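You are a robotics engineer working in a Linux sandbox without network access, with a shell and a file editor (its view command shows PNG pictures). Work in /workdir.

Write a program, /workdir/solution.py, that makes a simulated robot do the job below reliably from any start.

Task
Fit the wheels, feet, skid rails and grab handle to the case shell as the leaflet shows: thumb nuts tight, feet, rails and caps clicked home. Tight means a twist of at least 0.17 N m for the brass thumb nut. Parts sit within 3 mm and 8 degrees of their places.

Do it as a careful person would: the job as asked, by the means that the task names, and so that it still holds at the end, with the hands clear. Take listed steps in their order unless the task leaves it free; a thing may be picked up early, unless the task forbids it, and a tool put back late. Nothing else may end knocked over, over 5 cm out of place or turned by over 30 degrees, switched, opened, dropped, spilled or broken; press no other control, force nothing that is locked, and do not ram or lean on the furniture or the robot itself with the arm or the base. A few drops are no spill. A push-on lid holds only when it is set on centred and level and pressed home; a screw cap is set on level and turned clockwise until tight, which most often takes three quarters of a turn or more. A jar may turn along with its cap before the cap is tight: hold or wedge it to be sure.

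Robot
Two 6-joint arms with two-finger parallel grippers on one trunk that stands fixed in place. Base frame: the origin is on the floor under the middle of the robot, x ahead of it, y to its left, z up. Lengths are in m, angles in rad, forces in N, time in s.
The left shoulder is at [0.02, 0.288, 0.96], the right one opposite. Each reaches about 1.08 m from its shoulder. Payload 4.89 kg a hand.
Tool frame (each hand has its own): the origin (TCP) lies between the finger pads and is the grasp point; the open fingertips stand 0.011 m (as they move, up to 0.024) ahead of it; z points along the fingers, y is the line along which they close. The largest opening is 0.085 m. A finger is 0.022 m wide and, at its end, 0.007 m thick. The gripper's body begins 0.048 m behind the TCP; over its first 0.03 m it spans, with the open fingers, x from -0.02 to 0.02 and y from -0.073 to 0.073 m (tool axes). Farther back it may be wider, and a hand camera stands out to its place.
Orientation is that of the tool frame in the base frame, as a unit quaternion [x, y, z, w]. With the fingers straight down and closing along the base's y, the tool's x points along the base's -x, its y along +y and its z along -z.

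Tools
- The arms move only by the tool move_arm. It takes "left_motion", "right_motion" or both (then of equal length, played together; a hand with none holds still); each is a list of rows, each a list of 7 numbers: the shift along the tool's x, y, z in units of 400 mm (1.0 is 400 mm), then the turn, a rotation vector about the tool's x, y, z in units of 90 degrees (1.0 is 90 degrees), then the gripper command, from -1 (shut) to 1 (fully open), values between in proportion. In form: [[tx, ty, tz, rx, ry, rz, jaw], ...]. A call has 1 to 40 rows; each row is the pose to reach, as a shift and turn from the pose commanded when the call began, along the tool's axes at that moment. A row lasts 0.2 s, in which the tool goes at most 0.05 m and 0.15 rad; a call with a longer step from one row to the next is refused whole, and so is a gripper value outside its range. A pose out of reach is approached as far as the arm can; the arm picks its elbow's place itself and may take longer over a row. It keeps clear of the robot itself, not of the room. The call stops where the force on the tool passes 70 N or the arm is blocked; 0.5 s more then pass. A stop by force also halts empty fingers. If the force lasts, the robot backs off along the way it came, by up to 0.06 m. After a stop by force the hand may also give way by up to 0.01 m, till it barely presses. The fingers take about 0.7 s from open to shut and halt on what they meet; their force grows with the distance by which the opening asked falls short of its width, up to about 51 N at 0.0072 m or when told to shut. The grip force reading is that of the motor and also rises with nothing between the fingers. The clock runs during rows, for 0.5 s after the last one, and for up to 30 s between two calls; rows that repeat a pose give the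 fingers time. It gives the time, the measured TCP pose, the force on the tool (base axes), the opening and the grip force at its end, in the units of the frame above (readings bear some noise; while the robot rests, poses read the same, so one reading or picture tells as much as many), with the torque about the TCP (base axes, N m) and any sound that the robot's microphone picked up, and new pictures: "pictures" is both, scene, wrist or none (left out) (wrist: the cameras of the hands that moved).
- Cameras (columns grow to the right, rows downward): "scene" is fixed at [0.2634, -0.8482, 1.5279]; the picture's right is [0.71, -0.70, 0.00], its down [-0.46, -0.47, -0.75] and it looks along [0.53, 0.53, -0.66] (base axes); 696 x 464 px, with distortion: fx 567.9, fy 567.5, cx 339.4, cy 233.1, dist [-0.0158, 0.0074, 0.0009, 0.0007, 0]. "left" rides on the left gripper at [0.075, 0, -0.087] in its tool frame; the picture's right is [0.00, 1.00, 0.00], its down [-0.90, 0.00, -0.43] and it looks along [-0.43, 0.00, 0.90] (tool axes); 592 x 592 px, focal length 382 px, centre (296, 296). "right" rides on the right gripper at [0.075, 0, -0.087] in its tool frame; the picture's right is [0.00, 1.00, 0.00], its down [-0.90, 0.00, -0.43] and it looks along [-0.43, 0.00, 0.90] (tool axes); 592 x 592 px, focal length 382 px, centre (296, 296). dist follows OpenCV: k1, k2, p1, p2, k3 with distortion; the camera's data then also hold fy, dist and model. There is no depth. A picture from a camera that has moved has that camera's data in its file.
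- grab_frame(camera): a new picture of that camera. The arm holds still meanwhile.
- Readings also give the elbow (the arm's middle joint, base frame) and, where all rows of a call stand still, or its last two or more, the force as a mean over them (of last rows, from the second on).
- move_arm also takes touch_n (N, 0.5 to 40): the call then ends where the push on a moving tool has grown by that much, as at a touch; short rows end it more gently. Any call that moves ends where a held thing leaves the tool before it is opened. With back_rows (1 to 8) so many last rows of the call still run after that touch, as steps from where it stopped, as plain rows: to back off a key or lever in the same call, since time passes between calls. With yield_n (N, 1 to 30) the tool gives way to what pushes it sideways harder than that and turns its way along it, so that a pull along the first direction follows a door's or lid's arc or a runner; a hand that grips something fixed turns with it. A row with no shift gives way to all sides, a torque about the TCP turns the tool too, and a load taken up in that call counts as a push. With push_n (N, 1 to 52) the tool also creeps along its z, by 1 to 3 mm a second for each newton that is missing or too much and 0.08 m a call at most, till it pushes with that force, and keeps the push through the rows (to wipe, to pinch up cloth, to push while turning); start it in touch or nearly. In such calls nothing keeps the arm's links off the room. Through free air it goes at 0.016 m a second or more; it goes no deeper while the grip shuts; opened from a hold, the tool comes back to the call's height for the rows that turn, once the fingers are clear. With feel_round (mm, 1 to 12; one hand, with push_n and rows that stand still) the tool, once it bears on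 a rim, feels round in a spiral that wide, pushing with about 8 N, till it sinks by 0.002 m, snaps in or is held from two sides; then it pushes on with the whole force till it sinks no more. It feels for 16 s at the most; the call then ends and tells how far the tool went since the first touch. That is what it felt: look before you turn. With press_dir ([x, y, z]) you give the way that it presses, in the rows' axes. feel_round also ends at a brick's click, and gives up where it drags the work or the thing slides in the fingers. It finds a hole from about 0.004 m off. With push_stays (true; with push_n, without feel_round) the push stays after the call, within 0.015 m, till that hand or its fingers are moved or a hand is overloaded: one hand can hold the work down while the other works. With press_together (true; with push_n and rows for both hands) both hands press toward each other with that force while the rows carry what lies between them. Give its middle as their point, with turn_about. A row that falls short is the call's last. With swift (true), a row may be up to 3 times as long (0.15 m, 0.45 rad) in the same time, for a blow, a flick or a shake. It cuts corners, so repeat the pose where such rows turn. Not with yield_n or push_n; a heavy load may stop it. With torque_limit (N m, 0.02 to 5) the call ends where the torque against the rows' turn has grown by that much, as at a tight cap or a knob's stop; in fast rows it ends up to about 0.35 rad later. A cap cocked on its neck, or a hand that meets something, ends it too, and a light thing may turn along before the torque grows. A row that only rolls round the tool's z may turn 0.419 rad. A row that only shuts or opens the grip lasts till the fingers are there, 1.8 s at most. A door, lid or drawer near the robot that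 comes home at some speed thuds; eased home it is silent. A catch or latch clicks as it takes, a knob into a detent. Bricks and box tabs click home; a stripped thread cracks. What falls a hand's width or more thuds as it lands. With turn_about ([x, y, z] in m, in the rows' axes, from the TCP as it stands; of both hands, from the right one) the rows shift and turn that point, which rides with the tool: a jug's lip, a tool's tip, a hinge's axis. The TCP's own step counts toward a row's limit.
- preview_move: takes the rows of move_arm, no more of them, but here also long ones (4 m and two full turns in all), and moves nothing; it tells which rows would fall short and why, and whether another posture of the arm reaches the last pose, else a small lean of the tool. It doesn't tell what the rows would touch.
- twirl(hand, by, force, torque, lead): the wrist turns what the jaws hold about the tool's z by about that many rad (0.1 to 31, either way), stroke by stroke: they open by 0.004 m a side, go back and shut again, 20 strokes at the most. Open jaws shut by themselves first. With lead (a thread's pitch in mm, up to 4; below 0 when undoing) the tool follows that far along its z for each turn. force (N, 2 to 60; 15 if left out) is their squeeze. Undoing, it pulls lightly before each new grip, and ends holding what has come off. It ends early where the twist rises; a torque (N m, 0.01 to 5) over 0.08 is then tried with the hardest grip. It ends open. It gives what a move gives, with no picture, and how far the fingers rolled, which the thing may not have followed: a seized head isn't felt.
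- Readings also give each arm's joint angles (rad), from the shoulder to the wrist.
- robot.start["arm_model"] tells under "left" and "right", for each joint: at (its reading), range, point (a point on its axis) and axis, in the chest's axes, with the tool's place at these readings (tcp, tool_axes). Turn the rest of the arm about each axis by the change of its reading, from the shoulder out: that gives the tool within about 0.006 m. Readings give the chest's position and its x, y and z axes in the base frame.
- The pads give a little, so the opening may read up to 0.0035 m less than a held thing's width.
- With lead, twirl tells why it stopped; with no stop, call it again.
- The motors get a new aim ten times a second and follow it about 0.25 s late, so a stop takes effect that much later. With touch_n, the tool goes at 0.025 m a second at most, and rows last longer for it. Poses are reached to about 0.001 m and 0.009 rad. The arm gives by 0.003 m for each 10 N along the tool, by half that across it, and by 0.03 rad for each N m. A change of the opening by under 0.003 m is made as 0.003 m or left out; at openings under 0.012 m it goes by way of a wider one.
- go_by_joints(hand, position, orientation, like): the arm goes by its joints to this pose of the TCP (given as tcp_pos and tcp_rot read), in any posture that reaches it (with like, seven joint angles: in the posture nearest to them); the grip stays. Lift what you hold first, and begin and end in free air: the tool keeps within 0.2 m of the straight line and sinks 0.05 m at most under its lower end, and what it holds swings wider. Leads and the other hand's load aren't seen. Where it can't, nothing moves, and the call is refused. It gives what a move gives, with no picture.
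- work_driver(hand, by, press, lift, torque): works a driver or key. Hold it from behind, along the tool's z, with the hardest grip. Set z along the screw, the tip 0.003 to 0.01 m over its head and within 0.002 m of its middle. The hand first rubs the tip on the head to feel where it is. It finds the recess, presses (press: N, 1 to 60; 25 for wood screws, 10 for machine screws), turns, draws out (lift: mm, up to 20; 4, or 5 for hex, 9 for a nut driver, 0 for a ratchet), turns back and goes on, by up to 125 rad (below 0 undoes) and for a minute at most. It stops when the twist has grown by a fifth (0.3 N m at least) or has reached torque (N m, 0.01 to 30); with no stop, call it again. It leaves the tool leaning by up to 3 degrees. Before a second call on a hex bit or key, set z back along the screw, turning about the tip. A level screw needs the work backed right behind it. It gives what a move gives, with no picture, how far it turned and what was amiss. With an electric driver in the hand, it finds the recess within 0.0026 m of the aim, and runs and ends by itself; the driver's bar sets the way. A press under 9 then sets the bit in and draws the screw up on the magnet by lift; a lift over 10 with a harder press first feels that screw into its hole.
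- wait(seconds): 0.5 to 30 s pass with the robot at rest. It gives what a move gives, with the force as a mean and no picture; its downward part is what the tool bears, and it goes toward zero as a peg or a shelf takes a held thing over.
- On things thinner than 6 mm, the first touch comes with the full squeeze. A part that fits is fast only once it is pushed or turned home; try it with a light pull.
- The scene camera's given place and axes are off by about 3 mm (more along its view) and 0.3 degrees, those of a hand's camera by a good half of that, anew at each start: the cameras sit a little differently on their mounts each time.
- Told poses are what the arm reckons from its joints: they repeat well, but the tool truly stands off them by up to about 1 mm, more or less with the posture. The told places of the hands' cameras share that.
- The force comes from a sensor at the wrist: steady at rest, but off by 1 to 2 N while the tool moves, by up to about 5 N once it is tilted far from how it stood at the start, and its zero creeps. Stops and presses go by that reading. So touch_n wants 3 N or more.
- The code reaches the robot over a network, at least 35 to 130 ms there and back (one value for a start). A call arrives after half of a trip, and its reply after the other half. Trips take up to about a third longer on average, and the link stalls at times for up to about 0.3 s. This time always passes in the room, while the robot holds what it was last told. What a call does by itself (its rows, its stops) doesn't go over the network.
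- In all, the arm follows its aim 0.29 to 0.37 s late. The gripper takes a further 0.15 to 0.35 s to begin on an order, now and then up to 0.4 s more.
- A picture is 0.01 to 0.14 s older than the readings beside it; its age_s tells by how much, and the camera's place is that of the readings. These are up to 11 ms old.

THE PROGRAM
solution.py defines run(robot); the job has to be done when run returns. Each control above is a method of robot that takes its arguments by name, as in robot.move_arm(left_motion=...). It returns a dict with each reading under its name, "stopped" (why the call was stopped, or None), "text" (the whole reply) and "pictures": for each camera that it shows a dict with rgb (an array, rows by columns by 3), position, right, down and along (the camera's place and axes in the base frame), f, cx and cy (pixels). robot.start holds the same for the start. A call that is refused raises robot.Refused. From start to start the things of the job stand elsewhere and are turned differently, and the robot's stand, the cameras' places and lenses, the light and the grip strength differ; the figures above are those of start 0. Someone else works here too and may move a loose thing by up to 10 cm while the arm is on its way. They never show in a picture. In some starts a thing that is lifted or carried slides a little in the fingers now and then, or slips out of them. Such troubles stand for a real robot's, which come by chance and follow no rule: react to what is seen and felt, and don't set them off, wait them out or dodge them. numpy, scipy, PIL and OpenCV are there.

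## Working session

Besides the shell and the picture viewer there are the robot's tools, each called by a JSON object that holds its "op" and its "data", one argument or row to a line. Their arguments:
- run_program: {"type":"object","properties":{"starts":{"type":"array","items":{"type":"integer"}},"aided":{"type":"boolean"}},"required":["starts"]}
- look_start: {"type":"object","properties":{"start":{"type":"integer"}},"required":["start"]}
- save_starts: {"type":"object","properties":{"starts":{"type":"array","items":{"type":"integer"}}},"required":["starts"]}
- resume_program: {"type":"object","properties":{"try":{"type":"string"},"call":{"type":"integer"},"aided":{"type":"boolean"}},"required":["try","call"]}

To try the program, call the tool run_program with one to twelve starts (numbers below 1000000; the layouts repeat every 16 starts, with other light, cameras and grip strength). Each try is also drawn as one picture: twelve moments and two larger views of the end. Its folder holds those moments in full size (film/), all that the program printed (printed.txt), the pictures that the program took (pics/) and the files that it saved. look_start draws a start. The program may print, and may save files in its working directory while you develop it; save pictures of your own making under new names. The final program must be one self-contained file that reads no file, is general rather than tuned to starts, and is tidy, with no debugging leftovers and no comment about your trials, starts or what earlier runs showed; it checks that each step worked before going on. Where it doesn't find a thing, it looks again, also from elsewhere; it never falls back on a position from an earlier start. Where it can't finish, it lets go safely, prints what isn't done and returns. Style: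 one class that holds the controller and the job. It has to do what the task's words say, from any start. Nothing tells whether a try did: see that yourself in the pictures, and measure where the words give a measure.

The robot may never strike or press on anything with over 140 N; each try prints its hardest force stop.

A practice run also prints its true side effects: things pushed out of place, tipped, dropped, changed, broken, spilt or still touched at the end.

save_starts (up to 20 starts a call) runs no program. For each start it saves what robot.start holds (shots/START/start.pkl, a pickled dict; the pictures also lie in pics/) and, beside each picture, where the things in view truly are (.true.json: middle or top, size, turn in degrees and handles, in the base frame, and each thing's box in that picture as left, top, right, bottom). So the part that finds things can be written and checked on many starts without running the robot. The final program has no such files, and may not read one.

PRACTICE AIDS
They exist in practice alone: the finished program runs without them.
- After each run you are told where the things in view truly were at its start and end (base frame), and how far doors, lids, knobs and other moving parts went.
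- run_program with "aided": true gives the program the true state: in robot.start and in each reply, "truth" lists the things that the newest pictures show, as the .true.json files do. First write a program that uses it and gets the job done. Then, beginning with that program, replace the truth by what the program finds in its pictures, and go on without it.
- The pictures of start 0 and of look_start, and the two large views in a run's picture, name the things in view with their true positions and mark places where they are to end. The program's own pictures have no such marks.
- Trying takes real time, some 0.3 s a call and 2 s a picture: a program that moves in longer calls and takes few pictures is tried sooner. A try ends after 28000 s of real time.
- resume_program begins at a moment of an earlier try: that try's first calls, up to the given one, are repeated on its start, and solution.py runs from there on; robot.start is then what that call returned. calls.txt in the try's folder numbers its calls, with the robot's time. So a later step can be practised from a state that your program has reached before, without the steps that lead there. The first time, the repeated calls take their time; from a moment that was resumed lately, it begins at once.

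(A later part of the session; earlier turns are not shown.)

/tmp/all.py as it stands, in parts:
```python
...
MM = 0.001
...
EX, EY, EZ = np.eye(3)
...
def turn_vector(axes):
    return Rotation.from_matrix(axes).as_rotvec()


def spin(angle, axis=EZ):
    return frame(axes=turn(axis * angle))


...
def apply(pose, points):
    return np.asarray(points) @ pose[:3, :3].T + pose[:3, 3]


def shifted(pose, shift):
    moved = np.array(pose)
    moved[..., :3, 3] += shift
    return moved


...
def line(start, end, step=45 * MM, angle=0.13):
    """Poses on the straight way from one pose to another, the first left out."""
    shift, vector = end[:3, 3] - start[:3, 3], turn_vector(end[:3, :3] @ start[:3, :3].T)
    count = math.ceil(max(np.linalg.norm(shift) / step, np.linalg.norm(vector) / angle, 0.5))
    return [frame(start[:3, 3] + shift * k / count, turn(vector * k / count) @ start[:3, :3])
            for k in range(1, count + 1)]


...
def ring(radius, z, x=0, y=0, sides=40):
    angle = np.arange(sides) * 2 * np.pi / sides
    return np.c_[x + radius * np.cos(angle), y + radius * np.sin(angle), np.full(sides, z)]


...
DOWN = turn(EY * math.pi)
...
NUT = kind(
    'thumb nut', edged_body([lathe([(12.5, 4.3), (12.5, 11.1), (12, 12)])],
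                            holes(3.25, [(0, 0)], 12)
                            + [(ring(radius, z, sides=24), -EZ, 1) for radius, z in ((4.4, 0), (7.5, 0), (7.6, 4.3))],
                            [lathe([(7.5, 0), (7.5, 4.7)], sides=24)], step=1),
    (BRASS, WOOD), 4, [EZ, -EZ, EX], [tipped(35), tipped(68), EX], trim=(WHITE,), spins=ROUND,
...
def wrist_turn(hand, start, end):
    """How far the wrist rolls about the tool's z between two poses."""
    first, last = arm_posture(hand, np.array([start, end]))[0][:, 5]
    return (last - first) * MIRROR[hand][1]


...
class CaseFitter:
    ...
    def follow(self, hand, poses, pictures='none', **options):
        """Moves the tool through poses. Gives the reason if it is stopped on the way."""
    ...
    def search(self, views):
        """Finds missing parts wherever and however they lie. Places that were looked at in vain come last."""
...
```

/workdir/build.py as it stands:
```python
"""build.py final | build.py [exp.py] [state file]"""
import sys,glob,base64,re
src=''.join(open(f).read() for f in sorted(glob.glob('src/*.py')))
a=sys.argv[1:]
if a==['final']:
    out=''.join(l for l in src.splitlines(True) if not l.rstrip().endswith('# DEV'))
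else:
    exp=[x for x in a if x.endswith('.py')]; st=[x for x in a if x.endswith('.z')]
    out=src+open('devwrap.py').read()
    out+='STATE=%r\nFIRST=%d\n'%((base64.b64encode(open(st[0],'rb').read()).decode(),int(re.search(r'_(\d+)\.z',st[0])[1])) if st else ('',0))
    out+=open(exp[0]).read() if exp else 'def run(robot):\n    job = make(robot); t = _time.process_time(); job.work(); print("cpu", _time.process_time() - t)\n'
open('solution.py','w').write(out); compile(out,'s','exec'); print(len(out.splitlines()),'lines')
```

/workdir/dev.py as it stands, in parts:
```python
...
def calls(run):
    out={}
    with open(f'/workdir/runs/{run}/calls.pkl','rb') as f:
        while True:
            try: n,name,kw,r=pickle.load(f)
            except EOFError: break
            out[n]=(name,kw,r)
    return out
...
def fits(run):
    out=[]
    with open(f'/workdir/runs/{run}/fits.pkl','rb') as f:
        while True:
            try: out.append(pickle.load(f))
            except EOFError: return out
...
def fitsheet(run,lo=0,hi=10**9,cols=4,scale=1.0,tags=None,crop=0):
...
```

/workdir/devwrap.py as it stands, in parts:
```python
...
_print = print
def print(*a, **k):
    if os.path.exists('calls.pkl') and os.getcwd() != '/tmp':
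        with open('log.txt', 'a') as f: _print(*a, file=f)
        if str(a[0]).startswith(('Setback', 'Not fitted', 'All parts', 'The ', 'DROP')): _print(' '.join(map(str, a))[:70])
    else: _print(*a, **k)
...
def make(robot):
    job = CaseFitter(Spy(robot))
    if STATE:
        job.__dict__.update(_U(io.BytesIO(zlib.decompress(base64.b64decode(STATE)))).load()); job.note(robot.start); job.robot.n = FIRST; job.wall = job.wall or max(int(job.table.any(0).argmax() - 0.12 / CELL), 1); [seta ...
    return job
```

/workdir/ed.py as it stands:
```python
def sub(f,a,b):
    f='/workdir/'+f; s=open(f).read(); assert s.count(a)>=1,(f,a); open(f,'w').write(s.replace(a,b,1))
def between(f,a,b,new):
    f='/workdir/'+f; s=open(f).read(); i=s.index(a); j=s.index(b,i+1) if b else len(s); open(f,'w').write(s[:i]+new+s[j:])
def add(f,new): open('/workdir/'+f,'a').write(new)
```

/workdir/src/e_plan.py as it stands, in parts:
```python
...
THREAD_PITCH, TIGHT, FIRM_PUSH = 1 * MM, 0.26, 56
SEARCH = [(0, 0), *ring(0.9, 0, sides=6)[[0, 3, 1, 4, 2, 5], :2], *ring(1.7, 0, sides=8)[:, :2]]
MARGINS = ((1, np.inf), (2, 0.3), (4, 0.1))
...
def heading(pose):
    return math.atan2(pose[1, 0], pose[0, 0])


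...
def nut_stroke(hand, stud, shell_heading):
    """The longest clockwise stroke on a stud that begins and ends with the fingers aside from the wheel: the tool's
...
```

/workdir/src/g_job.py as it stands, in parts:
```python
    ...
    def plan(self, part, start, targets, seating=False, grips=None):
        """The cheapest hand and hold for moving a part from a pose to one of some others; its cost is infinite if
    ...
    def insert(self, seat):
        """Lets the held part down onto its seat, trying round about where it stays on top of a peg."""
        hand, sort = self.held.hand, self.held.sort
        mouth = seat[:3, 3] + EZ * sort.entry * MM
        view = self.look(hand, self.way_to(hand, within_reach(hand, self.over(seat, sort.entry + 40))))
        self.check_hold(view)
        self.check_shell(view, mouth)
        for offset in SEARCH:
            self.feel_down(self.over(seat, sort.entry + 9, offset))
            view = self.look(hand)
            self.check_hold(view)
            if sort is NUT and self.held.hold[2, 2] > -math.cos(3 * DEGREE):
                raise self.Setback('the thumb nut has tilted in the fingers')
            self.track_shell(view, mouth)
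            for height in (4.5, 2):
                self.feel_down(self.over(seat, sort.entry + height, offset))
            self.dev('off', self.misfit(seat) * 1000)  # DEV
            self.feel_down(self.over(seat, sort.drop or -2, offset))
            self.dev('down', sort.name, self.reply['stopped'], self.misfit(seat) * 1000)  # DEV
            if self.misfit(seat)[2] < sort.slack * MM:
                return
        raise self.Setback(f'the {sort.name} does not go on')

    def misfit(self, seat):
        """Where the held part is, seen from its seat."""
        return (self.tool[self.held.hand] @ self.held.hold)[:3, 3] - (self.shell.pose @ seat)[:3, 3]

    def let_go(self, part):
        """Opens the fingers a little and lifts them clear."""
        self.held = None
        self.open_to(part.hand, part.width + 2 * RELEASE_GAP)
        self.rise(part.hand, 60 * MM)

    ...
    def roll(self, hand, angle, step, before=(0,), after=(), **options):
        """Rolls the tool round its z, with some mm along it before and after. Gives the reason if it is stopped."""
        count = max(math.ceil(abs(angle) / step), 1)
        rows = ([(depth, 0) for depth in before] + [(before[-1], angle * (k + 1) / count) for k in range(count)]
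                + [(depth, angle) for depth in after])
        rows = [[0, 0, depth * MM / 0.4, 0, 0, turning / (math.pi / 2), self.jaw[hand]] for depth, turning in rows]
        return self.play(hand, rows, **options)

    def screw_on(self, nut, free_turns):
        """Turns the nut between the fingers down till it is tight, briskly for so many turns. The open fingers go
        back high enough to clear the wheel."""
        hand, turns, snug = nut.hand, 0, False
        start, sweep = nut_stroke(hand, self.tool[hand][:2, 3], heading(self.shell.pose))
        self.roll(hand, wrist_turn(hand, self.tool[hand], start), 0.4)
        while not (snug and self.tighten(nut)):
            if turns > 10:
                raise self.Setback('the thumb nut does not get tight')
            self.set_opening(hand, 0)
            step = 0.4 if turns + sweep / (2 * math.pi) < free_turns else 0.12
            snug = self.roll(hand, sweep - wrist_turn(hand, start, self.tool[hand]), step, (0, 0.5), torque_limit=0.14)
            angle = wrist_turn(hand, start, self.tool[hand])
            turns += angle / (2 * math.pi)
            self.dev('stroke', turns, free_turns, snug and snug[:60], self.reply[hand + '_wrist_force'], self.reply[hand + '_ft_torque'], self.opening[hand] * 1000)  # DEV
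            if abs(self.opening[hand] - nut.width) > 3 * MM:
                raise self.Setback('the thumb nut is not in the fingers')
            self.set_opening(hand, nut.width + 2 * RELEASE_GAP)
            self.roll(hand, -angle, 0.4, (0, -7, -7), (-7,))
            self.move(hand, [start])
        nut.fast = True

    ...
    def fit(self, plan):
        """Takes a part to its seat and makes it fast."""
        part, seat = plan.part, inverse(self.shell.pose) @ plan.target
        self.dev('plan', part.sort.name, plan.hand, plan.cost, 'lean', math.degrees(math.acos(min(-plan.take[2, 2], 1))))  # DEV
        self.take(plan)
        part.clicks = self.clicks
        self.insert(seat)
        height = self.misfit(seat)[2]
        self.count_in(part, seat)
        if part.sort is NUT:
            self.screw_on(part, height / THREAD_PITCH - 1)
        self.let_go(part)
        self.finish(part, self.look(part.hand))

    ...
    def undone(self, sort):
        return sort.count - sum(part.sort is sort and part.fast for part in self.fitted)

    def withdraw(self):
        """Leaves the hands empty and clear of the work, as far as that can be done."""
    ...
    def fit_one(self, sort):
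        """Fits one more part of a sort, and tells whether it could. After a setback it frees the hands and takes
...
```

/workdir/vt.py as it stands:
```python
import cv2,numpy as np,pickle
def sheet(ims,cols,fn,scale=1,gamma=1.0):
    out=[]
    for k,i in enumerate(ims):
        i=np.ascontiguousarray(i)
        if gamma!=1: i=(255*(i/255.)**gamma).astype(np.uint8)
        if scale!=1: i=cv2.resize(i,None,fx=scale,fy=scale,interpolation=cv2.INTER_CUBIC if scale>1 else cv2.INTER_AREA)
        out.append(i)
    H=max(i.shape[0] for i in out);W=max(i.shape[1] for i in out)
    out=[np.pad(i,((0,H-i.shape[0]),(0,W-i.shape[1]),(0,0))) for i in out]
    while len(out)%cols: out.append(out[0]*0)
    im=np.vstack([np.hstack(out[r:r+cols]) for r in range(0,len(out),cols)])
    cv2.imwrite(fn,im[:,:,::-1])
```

View /workdir/v/a.png

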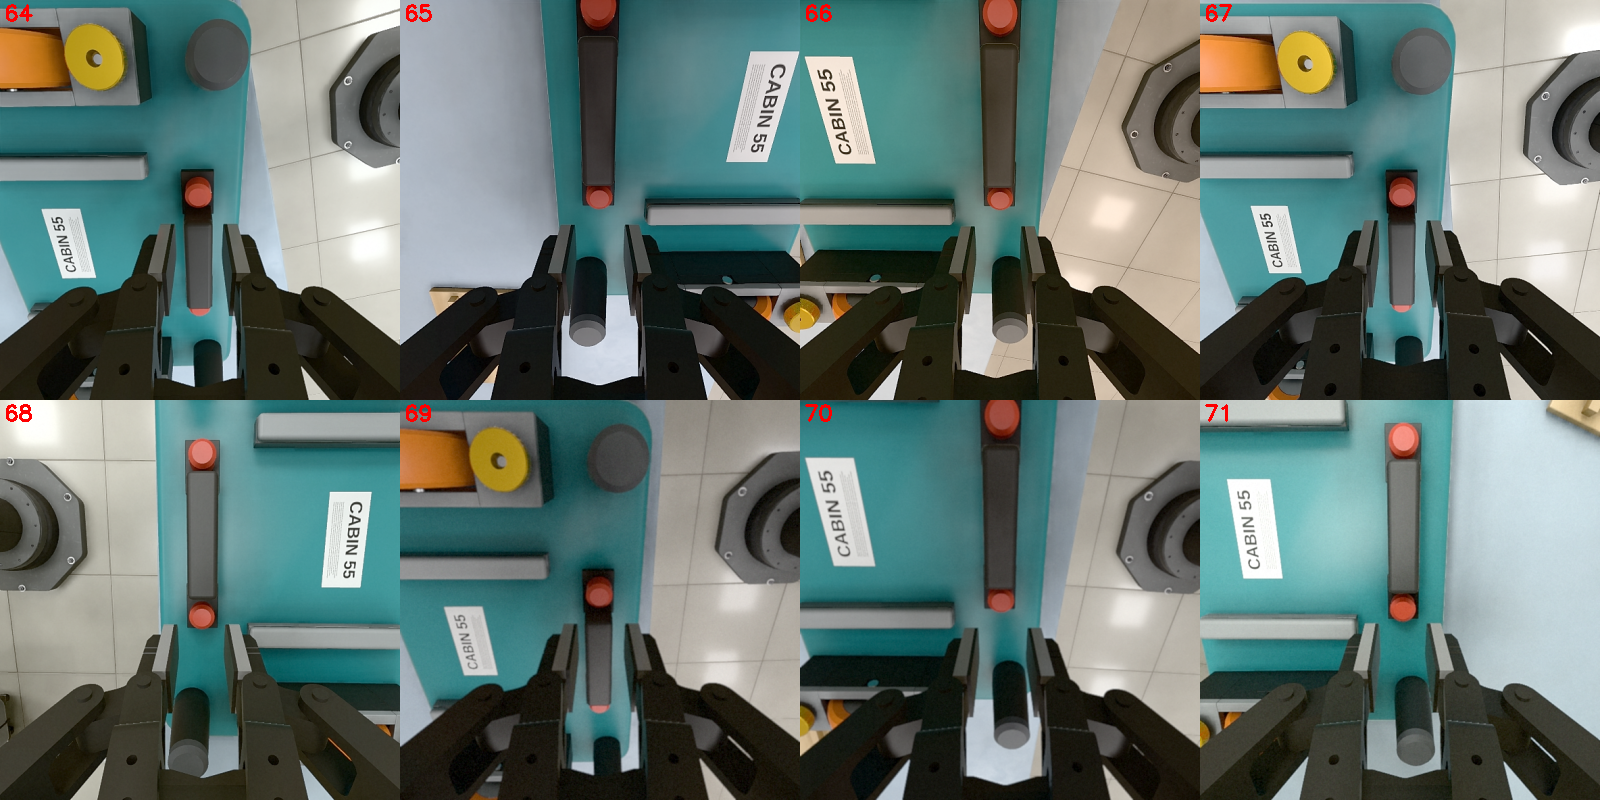

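```bash
cd /workdir && cat > q.py <<'EOF'
import glob,re
for f in sorted(glob.glob('runs/02[89]_*/log.txt')):
    L=open(f).read().split('\n'); out=[]
    for i,l in enumerate(L):
        if '] down thumb nut' in l:
            v=[float(x) for x in re.search(r'\[([^\[\]]*)\]\s*$',l)[1].split()]
            last=None
            for m in L[i+1:i+60]:
                if '] stroke' in m: last=m.split()[3]
                elif 'down thumb' in m or 'Setback' in m or 'fitted' in m: break
            out.append(f'({v[0]:.1f},{v[1]:.1f},{v[2]:.1f})->{last}')
    print(f[5:16],*out)
EOF
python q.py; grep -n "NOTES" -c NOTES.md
```

```text
028_start56 (-0.3,-0.1,5.1)->6.003 (0.4,0.2,5.4)->6.023 (0.4,0.0,5.6)->6.048 (0.0,0.0,5.3)->6.081
028_start57 (-0.1,-0.0,5.7)->6.047 (-0.1,-0.4,5.8)->6.013 (-0.5,0.2,5.9)->6.001 (-0.8,-0.1,5.9)->6.586
028_start58 (0.2,0.4,6.0)->6.053 (-0.1,0.0,6.3)->6.066 (0.1,-0.1,6.0)->6.333 (0.0,0.1,6.6)->6.053
028_start59 (-0.2,0.2,6.3)->6.031 (0.2,0.6,6.0)->6.01 (-0.2,-0.2,6.2)->6.079
028_start60 (0.2,0.1,5.6)->6.011 (0.9,0.0,6.0)->6.058 (0.3,-0.3,5.5)->5.986 (-0.7,0.5,5.8)->6.087
028_start61 (-0.2,0.2,5.0)->6.008 (-0.5,-0.7,5.7)->6.024 (0.2,-0.1,5.6)->6.032 (0.3,0.4,5.7)->6.233
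028_start62 (-0.2,0.1,5.9)->6.06 (0.1,-0.7,5.8)->6.025 (-0.1,0.2,6.2)->6.047 (-0.6,0.2,5.6)->6.028
028_start63 (-0.4,0.4,5.0)->5.976 (-0.5,0.1,5.8)->6.035 (0.3,-0.0,6.1)->6.017 (0.0,-0.0,5.0)->6.023
029_start64 (-0.2,-0.2,6.0)->6.012 (-0.5,-0.1,6.5)->6.015 (0.5,-0.3,6.0)->6.016 (-0.4,-0.2,6.2)->6.004
029_start65 (0.1,-0.1,5.7)->6.048 (0.3,-0.1,5.8)->6.033 (-0.2,-0.0,6.2)->5.995 (-0.7,0.3,5.4)->6.057
029_start66 (0.3,-0.2,5.8)->6.05 (-0.9,-0.0,6.6)->1.114 (0.2,-0.3,6.7)->6.078 (-0.2,-0.1,5.9)->6.025 (-0.1,-0.3,5.8)->6.066
029_start67 (0.2,0.1,5.4)->6.081 (0.2,-0.2,4.9)->6.06 (-0.1,0.1,5.3)->6.077 (-0.7,-0.1,4.8)->6.009
029_start68 (0.4,0.1,5.6)->6.035 (0.3,-0.3,5.5)->6.056 (0.1,0.5,6.8)->6.058 (-0.3,-0.0,5.7)->6.035
029_start69 (-0.3,-0.3,6.3)->6.067 (0.0,-0.1,6.1)->6.074 (0.1,-0.0,6.4)->6.005 (-0.5,0.3,5.7)->6.008
029_start70 (-0.3,0.1,5.4)->6.01 (0.1,0.0,5.5)->6.046 (0.4,-0.4,5.5)->5.991 (-0.1,-0.0,5.3)->6.225
029_start71 (-0.3,0.1,6.4)->6.076 (-0.1,0.0,6.4)->6.06 (-0.3,-0.5,6.1)->6.07 (0.5,0.1,6.2)->6.072
0
```

```bash
cd /workdir && sed -n 80,140p dev.py; sed -n '/^\[188 /,/^\[190 /p' runs/029_start66/log.txt | head; cat > q2.py <<'EOF'
from dev import *
R='029_start66'; c=calls(R)
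for n in range(178,192):
    r=c[n][2]; print(n,np.array(r['right_tcp_pos'])*1000,r['right_opening'],r['right_wrist_force'],r['right_ft_torque'],r['stopped'])
EOF
python q2.py
```

```text
    by={}
    for n,tag,name,h,W,pose,start,cam in fits(run):
        if lo<=n<=hi and (tags is None or tag in tags): by.setdefault((n,h),[]).append((tag,name,W))
    ims=[]
    for (n,h),L in by.items():
        try: im=pic(run,n,h)
        except KeyError: continue
        im=(255*(im/255.)**0.7).astype(np.uint8); lo_=np.zeros(2)
        if crop:
            c=L[-1][2].mean(0); lo_=np.clip(c-crop/2,0,592-crop).astype(int); im=im[lo_[1]:lo_[1]+crop,lo_[0]:lo_[0]+crop]
        im=cv2.resize(im,None,fx=scale,fy=scale,interpolation=cv2.INTER_CUBIC if scale>1 else cv2.INTER_AREA)
        for k,(tag,name,W) in enumerate(L):
            for p in ((W-lo_+.5)*scale-.5).round().astype(int):
                if 0<=p[0]<im.shape[1] and 0<=p[1]<im.shape[0]: im[p[1],p[0]]=[(0,255,0),(255,0,255),(255,255,0)][k%3]
        cv2.putText(im,f"{n} "+','.join(f'{t} {m}' for t,m,_ in L)[:50],(3,14),0,0.45,(255,0,0),1)
        ims.append(im)
    sheet(ims,cols)
def picsheet(run,ns,cols=4,scale=1.0,gamma=0.7):
    ims=[]
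    for n in ns:
        for h in calls(run)[n][2]['pictures']:
            im=pic(run,n,h).copy(); cv2.putText(im,f'{n} {h}',(3,20),0,0.7,(255,0,0),2); ims.append(im)
    sheet(ims,cols,scale=scale,gamma=gamma)
SORTS=_SORTS
def stateat(R,n):
    ns=sorted(int(f.split('_')[-1][:-2]) for f in glob.glob(f'/workdir/runs/{R}/state_*.z'))
    return load(R,min([k for k in ns if k>=n]+[ns[-1]]))
import re
def piccalls(R,n,k): return [m for m in sorted(calls(R)) if m<=n and calls(R)[m][0]!='start' and calls(R)[m][2]['pictures']][-k:]
def statebefore(R,n):
    ns=sorted(int(f.split('_')[-1][:-2]) for f in glob.glob(f'/workdir/runs/{R}/state_*.z'))
    return load(R,max([k for k in ns if k<=n]+[ns[0]]))
def logof(R):
    f=f'/workdir/runs/{R}/log.txt'
    return open(f if os.path.exists(f) else f'/workdir/runs/{R}/printed.txt').read().splitlines()
def surveyviews(R,n):
    J=statebefore(R,n); J.held=None
    return J,[viewof(J,R,m) for m in piccalls(R,n,10)]
[188 574s] stroke 1.114 5.631 None [-5.1, 0.1, 3.6] [0.01, 0.25, 0.05] 12.0
Setback: the thumb nut is not in the fingers
[201 625s] shell fits [(np.float64(0.88), array([2.3, 3.5])), (np.float64(0.88), array([2.3, 3.5])), (np.float64(0.28), array([ 33.8, 137.5])), (np.float64(0.23), array([  87.2, -112.2]))]
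[201 625s] missing []
    shell        0.88 up  1.00 [743.9  66.6 785.5] -77.0
    housing      0.88 up  1.00 [740.6 204.9 799.3] -77.0
    housing      0.92 up  1.00 [801.5 -59.2 799.3] -77.0
    wheel        0.85 up -0.00 [801.5 -59.2 813.5] 13.0
    wheel        0.85 up  0.00 [740.6 204.9 813.5] -167.0
    keeper       0.86 up -1.00 [740.6 204.9 821. ] -77.0
178 [748.3 -73.  897.5] 0.0244 [1.0, 0.1, -0.1] [-0.01, 0.16, 0.02] None
179 [747.5 -73.7 865.5] 0.0244 [0.7, 0.0, 0.2] [0.0, 0.12, 0.03] None
180 [747.6 -73.7 865.7] 0.0244 [0.7, 0.1, 0.3] [-0.01, 0.1, 0.03] None
181 [747.8 -74.7 860.1] 0.0244 [0.8, 0.1, 0.7] [-0.01, 0.13, 0.03] None
182 [747.5 -73.5 858.1] 0.0244 [1.1, 0.2, 0.2] [-0.04, 0.16, 0.02] None
183 [746.4 -74.1 855.3] 0.0244 [0.9, 0.1, 0.3] [-0.02, 0.14, 0.01] stopped in row 4 (right hand): the force on the tool changed by as much as was asked; the commanded pose now lies on the row's line, as far along as the tool got
184 [746.5 -73.9 855.3] 0.0244 [1.2, -0.3, 1.1] [0.04, 0.2, 0.03] None
185 [746.4 -74.1 855.3] 0.0244 [0.8, 0.0, 0.6] [0.02, 0.09, 0.01] None
186 [746.3 -73.9 862.1] 0.0299 [0.5, -0.4, 0.4] [0.04, 0.09, 0.01] None
187 [746.7 -74.5 854.9] 0.0299 [1.1, -0.7, 1.0] [-0.01, 0.15, 0.0] None
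188 [744.9 -73.3 854.4] 0.012 [-5.1, 0.1, 3.6] [0.01, 0.25, 0.05] None
189 [744.9 -73.1 854.3] 0.0185 [0.9, -0.1, 0.6] [0.01, 0.14, 0.02] None
190 [747.1 -74.3 919.3] 0.0185 [1.1, -0.3, -0.1] [0.05, 0.18, 0.01] None
191 [ 688.9  -58.8 1050. ] 0.0853 [1.4, -0.1, 0.2] [0.02, 0.23, 0.01] None
```

```bash
cd /workdir && cat x7.py; grep -n "^18[0-9] \|^ *18[0-9]" runs/029_start66/calls.txt | cut -c1-150 | head -12; cat > x8.py <<'EOF'
def run(robot):
    job = make(robot); h='right'; job.jaw[h]=-1
    home=job.tool[h].copy()
    def rep(tag): 
        job.follow(h,[job.tool[h]]*2) if 0 else None
        _print(tag, ((job.tool[h]-home)[:3,3]*1000).round(1), job.reply[h+'_wrist_force'], job.reply[h+'_ft_torque'], round(job.opening[h]*1000,1))
    for dx,dy in [(-1.0,-0.6),(-2,-0.6),(-1,-1.6),(2,0),(1,0),(0,1.5),(0,0)]:
        up=shifted(home,np.array([dx,dy,0])*MM)
        job.follow(h,[up]*2); rep(f'--- {dx} {dy}')
        job.follow(h,line(job.tool[h],shifted(up,-EZ*8*MM),3*MM),touch_n=6); rep('touch')
        job.follow(h,[shifted(job.tool[h],-EZ*2*MM)]*3); rep('press')
        job.follow(h,[shifted(job.tool[h],EZ*2*MM)]*3); rep('back')
        job.follow(h,[shifted(up,EZ*1*MM)]*3); rep('lift')
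EOF
python build.py x8.py runs/029_start66/state_172.z
```

```text
def run(robot):
    J = make(robot); J.used_spots = []
    sort = next(s for s in STEPS if J.undone(s))
    J.loose = [p for p in J.loose if p.sort is not sort]; J.in_doubt = True
    print('The result', J.fit_one(sort))
    J.withdraw()
180:180 556.1 s move_arm
181:181 557.5 s move_arm
182:182 558.5 s move_arm
183:183 559.9 s move_arm
184:184 562.4 s move_arm
185:185 565.4 s move_arm
186:186 569.1 s move_arm
187:187 570.0 s move_arm
188:188 573.5 s move_arm
189:189 575.3 s move_arm
2036 lines
```

{"op": "resume_program", "data": {
  "try": "029_start66",
  "call": 182
}}

```text
start 66: the program ran to its end; ended at 604 s after 35 calls; force stops 0; side effects: tr nut2 is still touched; picture: runs/030_start66/film.png
truly, at the start (base frame, m): teal case shell middle [0.816, 0.004, 0.785], turned -9.0 degrees; black wheel housing middle [0.726, 0.239, 0.759], turned -105.0 degrees; orange case wheel middle [1.052, -0.233, 0.78], turned -179.0 degrees; grey axle keeper middle [0.911, 0.303, 0.759], turned -84.0 degrees; black wheel housing middle [0.907, 0.404, 0.759], turned 91.0 degrees; orange case wheel middle [1.054, -0.323, 0.78], turned -179.0 degrees; grey axle keeper middle [0.921, 0.213, 0.759], turned -84.0 degrees; black grab handle middle [0.725, -0.344, 0.757], turned 89.0 degrees; black case foot middle [0.828, -0.371, 0.754], turned 21.0 degrees; grey skid rail middle [0.681, 0.339, 0.748], turned 72.0 degrees; red handle cap middle [0.675, -0.162, 0.747], turned -101.0 degrees; black case foot middle [0.844, -0.225, 0.754], turned -137.0 degrees; grey skid rail middle [0.714, 0.469, 0.748], turned 64.0 degrees; red handle cap middle [0.918, -0.223, 0.747], turned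 -8.0 degrees; brass thumb nut middle [0.909, -0.495, 0.746], turned -101.0 degrees; brass thumb nut middle [0.953, -0.36, 0.746], turned 79.0 degrees
truly, at the end (base frame, m): teal case shell middle [0.742, 0.063, 0.785], turned -77.0 degrees; black wheel housing middle [0.8, -0.062, 0.799], turned -77.0 degrees; orange case wheel middle [0.739, 0.2, 0.814], turned -167.0 degrees; grey axle keeper middle [0.739, 0.2, 0.821], turned -77.0 degrees; black wheel housing middle [0.74, 0.201, 0.799], turned -77.0 degrees; orange case wheel middle [0.799, -0.062, 0.814], turned -167.0 degrees; grey axle keeper middle [0.798, -0.062, 0.821], turned -77.0 degrees; black grab handle middle [0.725, -0.344, 0.757], turned 89.0 degrees; black case foot middle [0.828, -0.371, 0.754], turned 21.0 degrees; grey skid rail middle [0.681, 0.339, 0.748], turned 72.0 degrees; red handle cap middle [0.675, -0.162, 0.747], turned -101.0 degrees; black case foot middle [0.844, -0.225, 0.754], turned -137.0 degrees; grey skid rail middle [0.714, 0.469, 0.748], turned 64.0 degrees; red handle cap middle [0.918, -0.223, 0.747], turned -8.0 degrees; brass thumb nut middle [0.85, -0.051, 0.83], turned -97.0 degrees; brass thumb nut middle [0.953, -0.36, 0.746], turned 79.0 degrees
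--- -1.0 -0.6 [-1.2 -0.4  0. ] [0.8, 0.0, 0.2] [-0.01, 0.12, 0.01] 24.4
touch [-1.5 -0.8 -3.6] [0.7, 0.5, 1.1] [0.0, 0.06, 0.02] 24.4
press [-1.5 -0.8 -3.6] [-0.4, -0.1, 4.7] [-0.03, 0.08, 0.02] 24.4
back [-1.5 -0.8 -3.6] [0.8, 0.1, 0.8] [-0.02, 0.07, 0.02] 24.4
lift [-0.6 -1.   0.8] [0.4, 0.1, 0.0] [0.0, 0.09, 0.02] 24.4
--- -2 -0.6 [-2.2 -0.8 -0.5] [0.7, 0.0, -0.1] [0.0, 0.12, 0.0] 24.4
touch [-2.8 -0.8 -4.2] [0.7, 0.0, 1.3] [-0.03, 0.12, 0.01] 23.7
press [-2.8 -0.8 -4.2] [-0.2, -0.2, 4.7] [-0.06, 0.13, -0.01] 23.7
back [-2.8 -0.8 -4.2] [0.9, 0.0, 0.6] [0.0, 0.13, -0.03] 23.7
lift [-1.6 -0.4  1.1] [0.7, 0.3, 0.1] [-0.03, 0.1, 0.03] 23.7
--- -1 -1.6 [-1.3 -1.2 -0.1] [0.8, 0.0, 0.3] [0.01, 0.12, 0.01] 23.7
touch [-1.3 -1.6 -4.1] [0.8, 0.3, 1.2] [-0.01, 0.12, 0.03] 23.7
press [-1.3 -1.6 -4.1] [0.0, -0.2, 4.7] [-0.02, 0.16, 0.02] 23.7
back [-1.3 -1.6 -4.1] [0.9, 0.0, 1.0] [-0.01, 0.11, 0.01] 23.7
lift [-0.7 -1.5  0.8] [1.4, 0.4, 0.3] [-0.07, 0.22, 0.01] 23.7
--- 2 0 [ 2.2 -0.2 -0.3] [0.7, 0.3, 0.3] [-0.05, 0.11, 0.0] 23.7
touch [ 2.1 -0.3 -3.2] [0.9, -0.4, 0.8] [0.04, 0.16, 0.01] 23.7
press [ 2.1 -0.2 -3.2] [0.0, -0.5, 4.6] [0.0, 0.19, 0.01] 23.7
back [ 2.1 -0.2 -3.2] [1.3, -0.1, 0.7] [0.01, 0.2, 0.01] 23.7
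lift [ 2.3 -0.2  0.6] [0.9, 0.3, -0.2] [-0.05, 0.16, 0.02] 23.7
--- 1 0 [0.9 0.4 0.6] [0.9, -0.1, -0.1] [0.01, 0.15, 0.02] 23.7
touch [ 0.9  0.5 -3.1] [0.6, 0.1, 1.6] [-0.01, 0.16, 0.02] 23.7
press [ 0.9  0.5 -3.2] [0.2, -0.2, 4.7] [-0.02, 0.18, 0.02] 23.7
back [ 1.   0.5 -3.2] [1.2, 0.0, 1.0] [0.0, 0.17, 0.02] 23.7
lift [ 1.1 -0.3  0.6] [0.7, 0.0, 0.3] [0.01, 0.1, 0.01] 23.7
--- 0 1.5 [-0.4  1.1  0.7] [1.0, 0.2, 0.4] [-0.04, 0.17, 0.0] 23.7
touch [-0.4  1.1 -3.3] [1.1, 0.1, 1.1] [0.01, 0.15, 0.02] 23.7
press [-0.4  1.1 -3.3] [0.2, -0.3, 5.2] [-0.02, 0.17, 0.01] 23.7
back [-0.4  1.1 -3.3] [1.1, -0.2, 1.0] [0.02, 0.16, 0.03] 23.7
lift [0.4 1.8 0.5] [1.0, -0.4, 0.0] [0.05, 0.17, 0.01] 23.7
--- 0 0 [-0.2  0.2  0.5] [0.8, -0.3, 0.2] [0.04, 0.13, 0.04] 23.7
touch [-0.2 -0.1 -4.4] [0.9, -0.3, 1.1] [0.01, 0.09, 0.02] 23.7
press [-0.2 -0.1 -4.5] [-0.1, -0.5, 4.6] [-0.03, 0.13, 0.01] 23.7
back [-0.2 -0.1 -4.4] [0.6, 0.0, 0.8] [-0.01, 0.05, 0.01] 23.7
lift [0.2 0.1 1.4] [0.7, 0.5, -0.2] [-0.07, 0.11, 0.01] 23.7
```

```bash
cd /workdir && cat > e.py <<'EOF'
from ed import *
sub('src/g_job.py','''        """Turns the nut between the fingers down till it is tight, briskly for so many turns. The open fingers go
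        back high enough to clear the wheel."""''','''        """Turns the nut between the fingers down till it is tight, briskly for so many turns. A light push in the
        first stroke makes the thread catch. The open fingers go back high enough to clear the wheel."""''')
sub('src/g_job.py','''            snug = self.roll(hand, sweep - wrist_turn(hand, start, self.tool[hand]), step, (0, 0.5), torque_limit=0.14)
''','''            snug = self.roll(hand, sweep - wrist_turn(hand, start, self.tool[hand]), step, (0, 0.5 if turns else 2),
                             torque_limit=0.14)
''')
EOF
python e.py; cat > x8.py <<'EOF'
def run(robot):
    job = make(robot); h='right'; job.jaw[h]=-1; job.robot.n=183
    nut=Record(hand=h,width=0.024,sort=NUT)
    try: job.screw_on(nut,5.6)
    except job.Setback as s: print('Setback',s)
    job.let_go(nut)
EOF
python build.py x8.py runs/029_start66/state_172.z
```

```text
2030 lines
```

{"op": "resume_program", "data": {
  "try": "029_start66",
  "call": 183
}}

```text
start 66: the program ran to its end; ended at 577 s after 7 calls; force stops 0; side effects: none; picture: runs/031_start66/film.png
truly, at the start (base frame, m): teal case shell middle [0.816, 0.004, 0.785], turned -9.0 degrees; black wheel housing middle [0.726, 0.239, 0.759], turned -105.0 degrees; orange case wheel middle [1.052, -0.233, 0.78], turned -179.0 degrees; grey axle keeper middle [0.911, 0.303, 0.759], turned -84.0 degrees; black wheel housing middle [0.907, 0.404, 0.759], turned 91.0 degrees; orange case wheel middle [1.054, -0.323, 0.78], turned -179.0 degrees; grey axle keeper middle [0.921, 0.213, 0.759], turned -84.0 degrees; black grab handle middle [0.725, -0.344, 0.757], turned 89.0 degrees; black case foot middle [0.828, -0.371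, 0.754], turned 21.0 degrees; grey skid rail middle [0.681, 0.339, 0.748], turned 72.0 degrees; red handle cap middle [0.675, -0.162, 0.747], turned -101.0 degrees; black case foot middle [0.844, -0.225, 0.754], turned -137.0 degrees; grey skid rail middle [0.714, 0.469, 0.748], turned 64.0 degrees; red handle cap middle [0.918, -0.223, 0.747], turned -8.0 degrees; brass thumb nut middle [0.909, -0.495, 0.746], turned -101.0 degrees; brass thumb nut middle [0.953, -0.36, 0.746], turned 79.0 degrees
truly, at the end (base frame, m): teal case shell middle [0.741, 0.063, 0.785], turned -78.0 degrees; black wheel housing middle [0.798, -0.062, 0.799], turned -77.0 degrees; orange case wheel middle [0.739, 0.201, 0.814], turned -168.0 degrees; grey axle keeper middle [0.738, 0.201, 0.821], turned -77.0 degrees; black wheel housing middle [0.739, 0.201, 0.799], turned -78.0 degrees; orange case wheel middle [0.798, -0.062, 0.814], turned -167.0 degrees; grey axle keeper middle [0.797, -0.063, 0.821], turned -77.0 degrees; black grab handle middle [0.725, -0.344, 0.757], turned 89.0 degrees; black case foot middle [0.828, -0.371, 0.754], turned 21.0 degrees; grey skid rail middle [0.681, 0.339, 0.748], turned 72.0 degrees; red handle cap middle [0.675, -0.162, 0.747], turned -101.0 degrees; black case foot middle [0.844, -0.225, 0.754], turned -137.0 degrees; grey skid rail middle [0.714, 0.469, 0.748], turned 64.0 degrees; red handle cap middle [0.918, -0.223, 0.747], turned -8.0 degrees; brass thumb nut middle [0.848, -0.051, 0.83], turned -97.0 degrees; brass thumb nut middle [0.953, -0.36, 0.746], turned 79.0 degrees
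Setback the thumb nut is not in the fingers
```

```bash
cd /workdir && cat runs/031_start66/log.txt | cut -c1-200; cat > q2.py <<'EOF'
from dev import *
R='031_start66'; c=calls(R)
for n in sorted(c):
    r=c[n][2]; print(n,np.array(r['right_tcp_pos'])*1000,np.degrees(turn_vector(Rotation.from_quat(r['right_tcp_rot']).as_matrix()@DOWN.T)),r['right_opening'],r['right_wrist_force'],r['right_ft_torque'],r['stopped'])
R='029_start66'
fitsheet(R,177,180,cols=3,scale=2.2,crop=240,tags=None)
F=[f for f in fits(R) if 177<=f[0]<=180]
for n,tag,name,h,W,pose,start,cam in F:
    print(n,tag,name,pose[:3,3]*1000,pose[:3,2], apply(pose,np.array([135.5,-24.2,91])*MM)*1000 if name=='shell' else '')
EOF
python q2.py
```

```text
[185 565s] stroke 0.556 5.6 None [0.8, -1.6, 3.9] [0.0, 0.16, 0.01] 24.4
[188 574s] stroke 1.114 5.6 None [0.1, -1.5, 3.9] [0.02, 0.15, 0.03] 12.5
Setback the thumb nut is not in the fingers
0 [746.7 -73.9 855.5] [ 0.23 -0.11 13.21] 0.0244 [0.9, 0.1, 0.3] [-0.02, 0.14, 0.01] stopped in row 4 (right hand): the force on the tool changed by as much as was asked; the commanded pose now lies on the row's line, as far along as the tool got
184 [746.8 -73.7 855.5] [   0.      0.   -178.51] 0.0244 [1.2, -0.3, 1.1] [0.04, 0.2, 0.03] None
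185 [747.3 -75.  855.6] [  0.35   0.   -18.76] 0.0244 [0.8, -1.6, 3.9] [0.0, 0.16, 0.01] None
186 [747.3 -74.1 860.3] [   0.18    0.36 -178.28] 0.0299 [0.8, 0.1, 0.6] [0.0, 0.14, 0.02] None
187 [746.2 -74.5 854.8] [   0.18    0.18 -178.4 ] 0.0299 [0.5, -0.1, 0.4] [0.0, 0.11, 0.01] None
188 [746.5 -74.3 855.9] [ -0.35   0.12 -19.11] 0.0125 [0.1, -1.5, 3.9] [0.02, 0.15, 0.03] None
189 [746.4 -74.4 855.9] [ -0.35   0.   -19.11] 0.0299 [0.7, -0.2, 0.1] [0.04, 0.1, 0.01] None
190 [746.5 -74.2 914.4] [ -0.35   0.   -19.11] 0.0299 [1.1, -0.2, 0.0] [0.02, 0.18, 0.01] None
177 gripped thumb nut [ 842.21 -530.22  740.08] [0. 0. 1.] 
178 in hand thumb nut [748.47 -73.48 872.33] [0. 0. 1.] 
178 shell shell [741.64  62.86 740.  ] [0. 0. 1.] [747.55 -74.66 831.  ]
180 in hand thumb nut [747.88 -73.99 840.63] [ 0. -0.  1.] 
180 shell shell [741.56  63.15 740.  ] [0. 0. 1.] [747.51 -74.36 831.  ]
```

View /workdir/v/a.png

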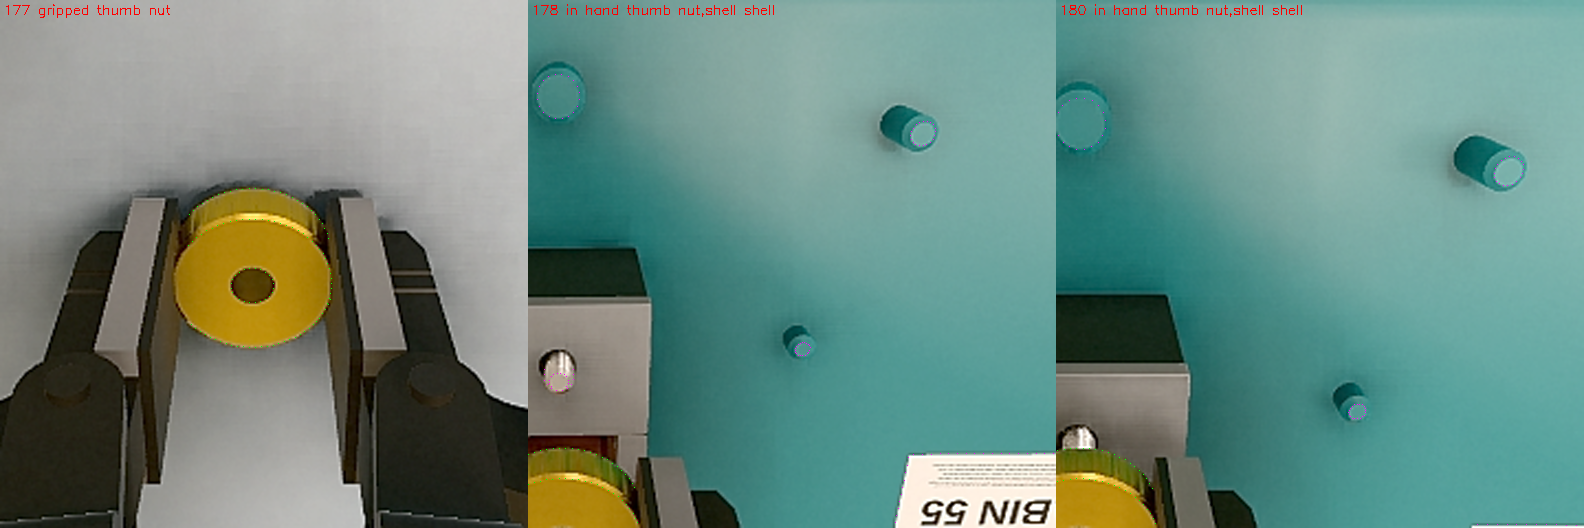

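```bash
cd /workdir && cat > e.py <<'EOF'
from ed import *
sub('src/e_plan.py',"SEARCH = [(0, 0), *ring(0.9, 0, sides=6)[[0, 3, 1, 4, 2, 5], :2], *ring(1.7, 0, sides=8)[:, :2]]",
"SEARCH = np.vstack([(0, 0), ring(0.9, 0, sides=6)[[0, 3, 1, 4, 2, 5], :2], ring(1.7, 0, sides=8)[:, :2]])")
sub('src/g_job.py','''        """Lets the held part down onto its seat, trying round about where it stays on top of a peg."""''',
'''        """Lets the held part down onto its seat, trying round about where it stays on top of a peg. A nut can't sink,
        so it is let down until it stands on the middle of its stud."""''')
sub('src/g_job.py',"        for offset in SEARCH:\n","        for offset in SEARCH * (sort is not NUT):\n")
sub('src/g_job.py',"""            if self.misfit(seat)[2] < sort.slack * MM:
                return
""","""            *aside, height = self.misfit(seat) / MM
            if height < sort.slack and (sort is not NUT or math.hypot(*aside) < 0.6):
                return
""")
sub('src/g_job.py',"""        part.clicks = self.clicks
        self.insert(seat)
""","""        part.clicks = self.clicks
        if part.sort is NUT:
            start = nut_stroke(part.hand, plan.target[:2, 3], heading(self.shell.pose))[0]
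            seat = seat @ spin(heading(start @ part.hold) - heading(plan.target))
        self.insert(seat)
""")
sub('src/g_job.py',"""        self.roll(hand, wrist_turn(hand, self.tool[hand], start), 0.4)
        while not""","""        while not""")
sub('src/g_job.py',"(0, 0.5 if turns else 2)","(0, 0.5 if turns else 1.5)")
EOF
python e.py; cat > x8.py <<'EOF'
def run(robot):
    job = make(robot)
    while job.undone(NUT) and job.fit_one(NUT): pass
    job.withdraw()
EOF
python build.py x8.py runs/029_start66/state_172.z
```

```text
2032 lines
```

{"op": "resume_program", "data": {
  "try": "029_start66",
  "call": 172
}}

```text
start 66: the program ran to its end; ended at 1010 s after 171 calls; force stops 0; side effects: none; picture: runs/032_start66/film.png
truly, at the start (base frame, m): teal case shell middle [0.816, 0.004, 0.785], turned -9.0 degrees; black wheel housing middle [0.726, 0.239, 0.759], turned -105.0 degrees; orange case wheel middle [1.052, -0.233, 0.78], turned -179.0 degrees; grey axle keeper middle [0.911, 0.303, 0.759], turned -84.0 degrees; black wheel housing middle [0.907, 0.404, 0.759], turned 91.0 degrees; orange case wheel middle [1.054, -0.323, 0.78], turned -179.0 degrees; grey axle keeper middle [0.921, 0.213, 0.759], turned -84.0 degrees; black grab handle middle [0.725, -0.344, 0.757], turned 89.0 degrees; black case foot middle [0.828, -0.371, 0.754], turned 21.0 degrees; grey skid rail middle [0.681, 0.339, 0.748], turned 72.0 degrees; red handle cap middle [0.675, -0.162, 0.747], turned -101.0 degrees; black case foot middle [0.844, -0.225, 0.754], turned -137.0 degrees; grey skid rail middle [0.714, 0.469, 0.748], turned 64.0 degrees; red handle cap middle [0.918, -0.223, 0.747], turned -8.0 degrees; brass thumb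 nut middle [0.909, -0.495, 0.746], turned -101.0 degrees; brass thumb nut middle [0.953, -0.36, 0.746], turned 79.0 degrees
truly, at the end (base frame, m): teal case shell middle [0.742, 0.064, 0.785], turned -77.0 degrees; black wheel housing middle [0.799, -0.062, 0.799], turned -77.0 degrees; orange case wheel middle [0.74, 0.201, 0.814], turned -168.0 degrees; grey axle keeper middle [0.739, 0.202, 0.821], turned -77.0 degrees; black wheel housing middle [0.74, 0.202, 0.799], turned -78.0 degrees; orange case wheel middle [0.8, -0.061, 0.814], turned -167.0 degrees; grey axle keeper middle [0.798, -0.062, 0.821], turned -77.0 degrees; black grab handle middle [0.725, -0.344, 0.757], turned 89.0 degrees; black case foot middle [0.828, -0.371, 0.754], turned 21.0 degrees; grey skid rail middle [0.681, 0.339, 0.748], turned 72.0 degrees; red handle cap middle [0.675, -0.162, 0.747], turned -101.0 degrees; black case foot middle [0.844, -0.225, 0.754], turned -137.0 degrees; grey skid rail middle [0.714, 0.469, 0.748], turned 64.0 degrees; red handle cap middle [0.918, -0.223, 0.747], turned -8.0 degrees; brass thumb nut middle [0.849, -0.051, 0.83], turned -97.0 degrees; brass thumb nut middle [0.689, 0.19, 0.83], turned -93.0 degrees
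```

```bash
cd /workdir && grep -v "torque grew" runs/032_start66/log.txt | grep "down thumb\|off \|Setback\|fitted\|shell shell\|twist\|stroke [56]\.[9012]\|plan" | cut -c1-150
```

```text
[172 0s] plan thumb nut right 0.0 lean 0.0
[180 561s] shell shell e0.92 c0.98 [-1.14  0.26 -0.  ] [ 0.   0.  -0.1] 
[182 566s] shell shell e0.92 c0.97 [-0.01 -0.15 -0.  ] [ 0.    0.   -0.04] 
[184 568s] off [ 0.07 -0.33  9.61]
[185 569s] down thumb nut stopped in row 4 TOUCH [ 0.32 -0.38  5.61]
[210 644s] stroke 5.015 4.606 None [1.0, -0.5, 1.2] [-0.04, 0.24, 0.0] 24.7
[220 674s]    twist 0.14 0.03
[221 675s]    twist 0.1 0.03
[222 676s]    twist -0.03 0.03
[223 677s]    twist 0.22 0.03
[224 678s]    twist 0.31 0.03
[227 683s] shell shell e0.83 c0.98 [ 0.15 -1.67 -0.  ] [ 0.   -0.    0.09] 
[227 683s] fitted thumb nut e0.75 c0.96 [ 0.11  0.71 -0.36] [-0.28  1.04  0.03] 
[227 683s] plan thumb nut left 0.0 lean 0.0
[236 719s] shell shell e0.93 c0.99 [-0.37 -1.08 -0.  ] [-0.    0.   -0.06] 
[238 724s] shell shell e0.94 c1.00 [ 0.16 -0.06 -0.  ] [-0.    0.   -0.02] 
[240 726s] off [-0.08  0.78 10.01]
[241 728s] down thumb nut stopped in row 3 TOUCH [0.02 0.58 6.01]
[269 817s] stroke 5.97 5.008 None [1.2, -0.5, 0.7] [0.18, 0.13, 0.03] 24.7
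[276 829s]    twist 0.13 -0.01
[277 830s]    twist 0.11 -0.01
[278 832s]    twist 0.05 -0.01
[279 833s]    twist 0.1 -0.01
[280 834s]    twist 0.18 -0.01
[281 835s]    twist 0.19 -0.01
[282 836s]    twist 0.22 -0.01
[283 837s]    twist 0.27 -0.01
[286 842s] shell shell e0.87 c0.96 [0.35 1.2  0.  ] [0.   0.   0.14] 
[286 842s] fitted thumb nut e0.85 c0.86 [-0.48 -0.33  2.07] [-0.1  -3.35 -0.01] 
[286 842s] plan thumb nut right 0.045 lean 0.0
[296 880s] shell shell e0.89 c1.00 [-0.85  0.25 -0.  ] [0.   0.   0.03] 
[298 885s] shell shell e0.84 c0.99 [-0.04  0.22 -0.  ] [0.   0.   0.06] 
[300 887s] off [-1.15  0.51  9.9 ]
[301 888s] down thumb nut stopped in row 4 TOUCH [-0.5   0.1   5.71]
[333 988s]    twist 0.21 0.02
[334 989s]    twist 0.25 0.02
[335 990s]    twist 0.3 0.02
[338 995s] shell shell e0.91 c0.99 [0.51 0.77 0.  ] [ 0.    0.   -0.27] 
[338 995s] fitted thumb nut e0.87 c0.94 [ 0.1  -0.13 -0.34] [-0.71 -0.75 -0.01] 
```

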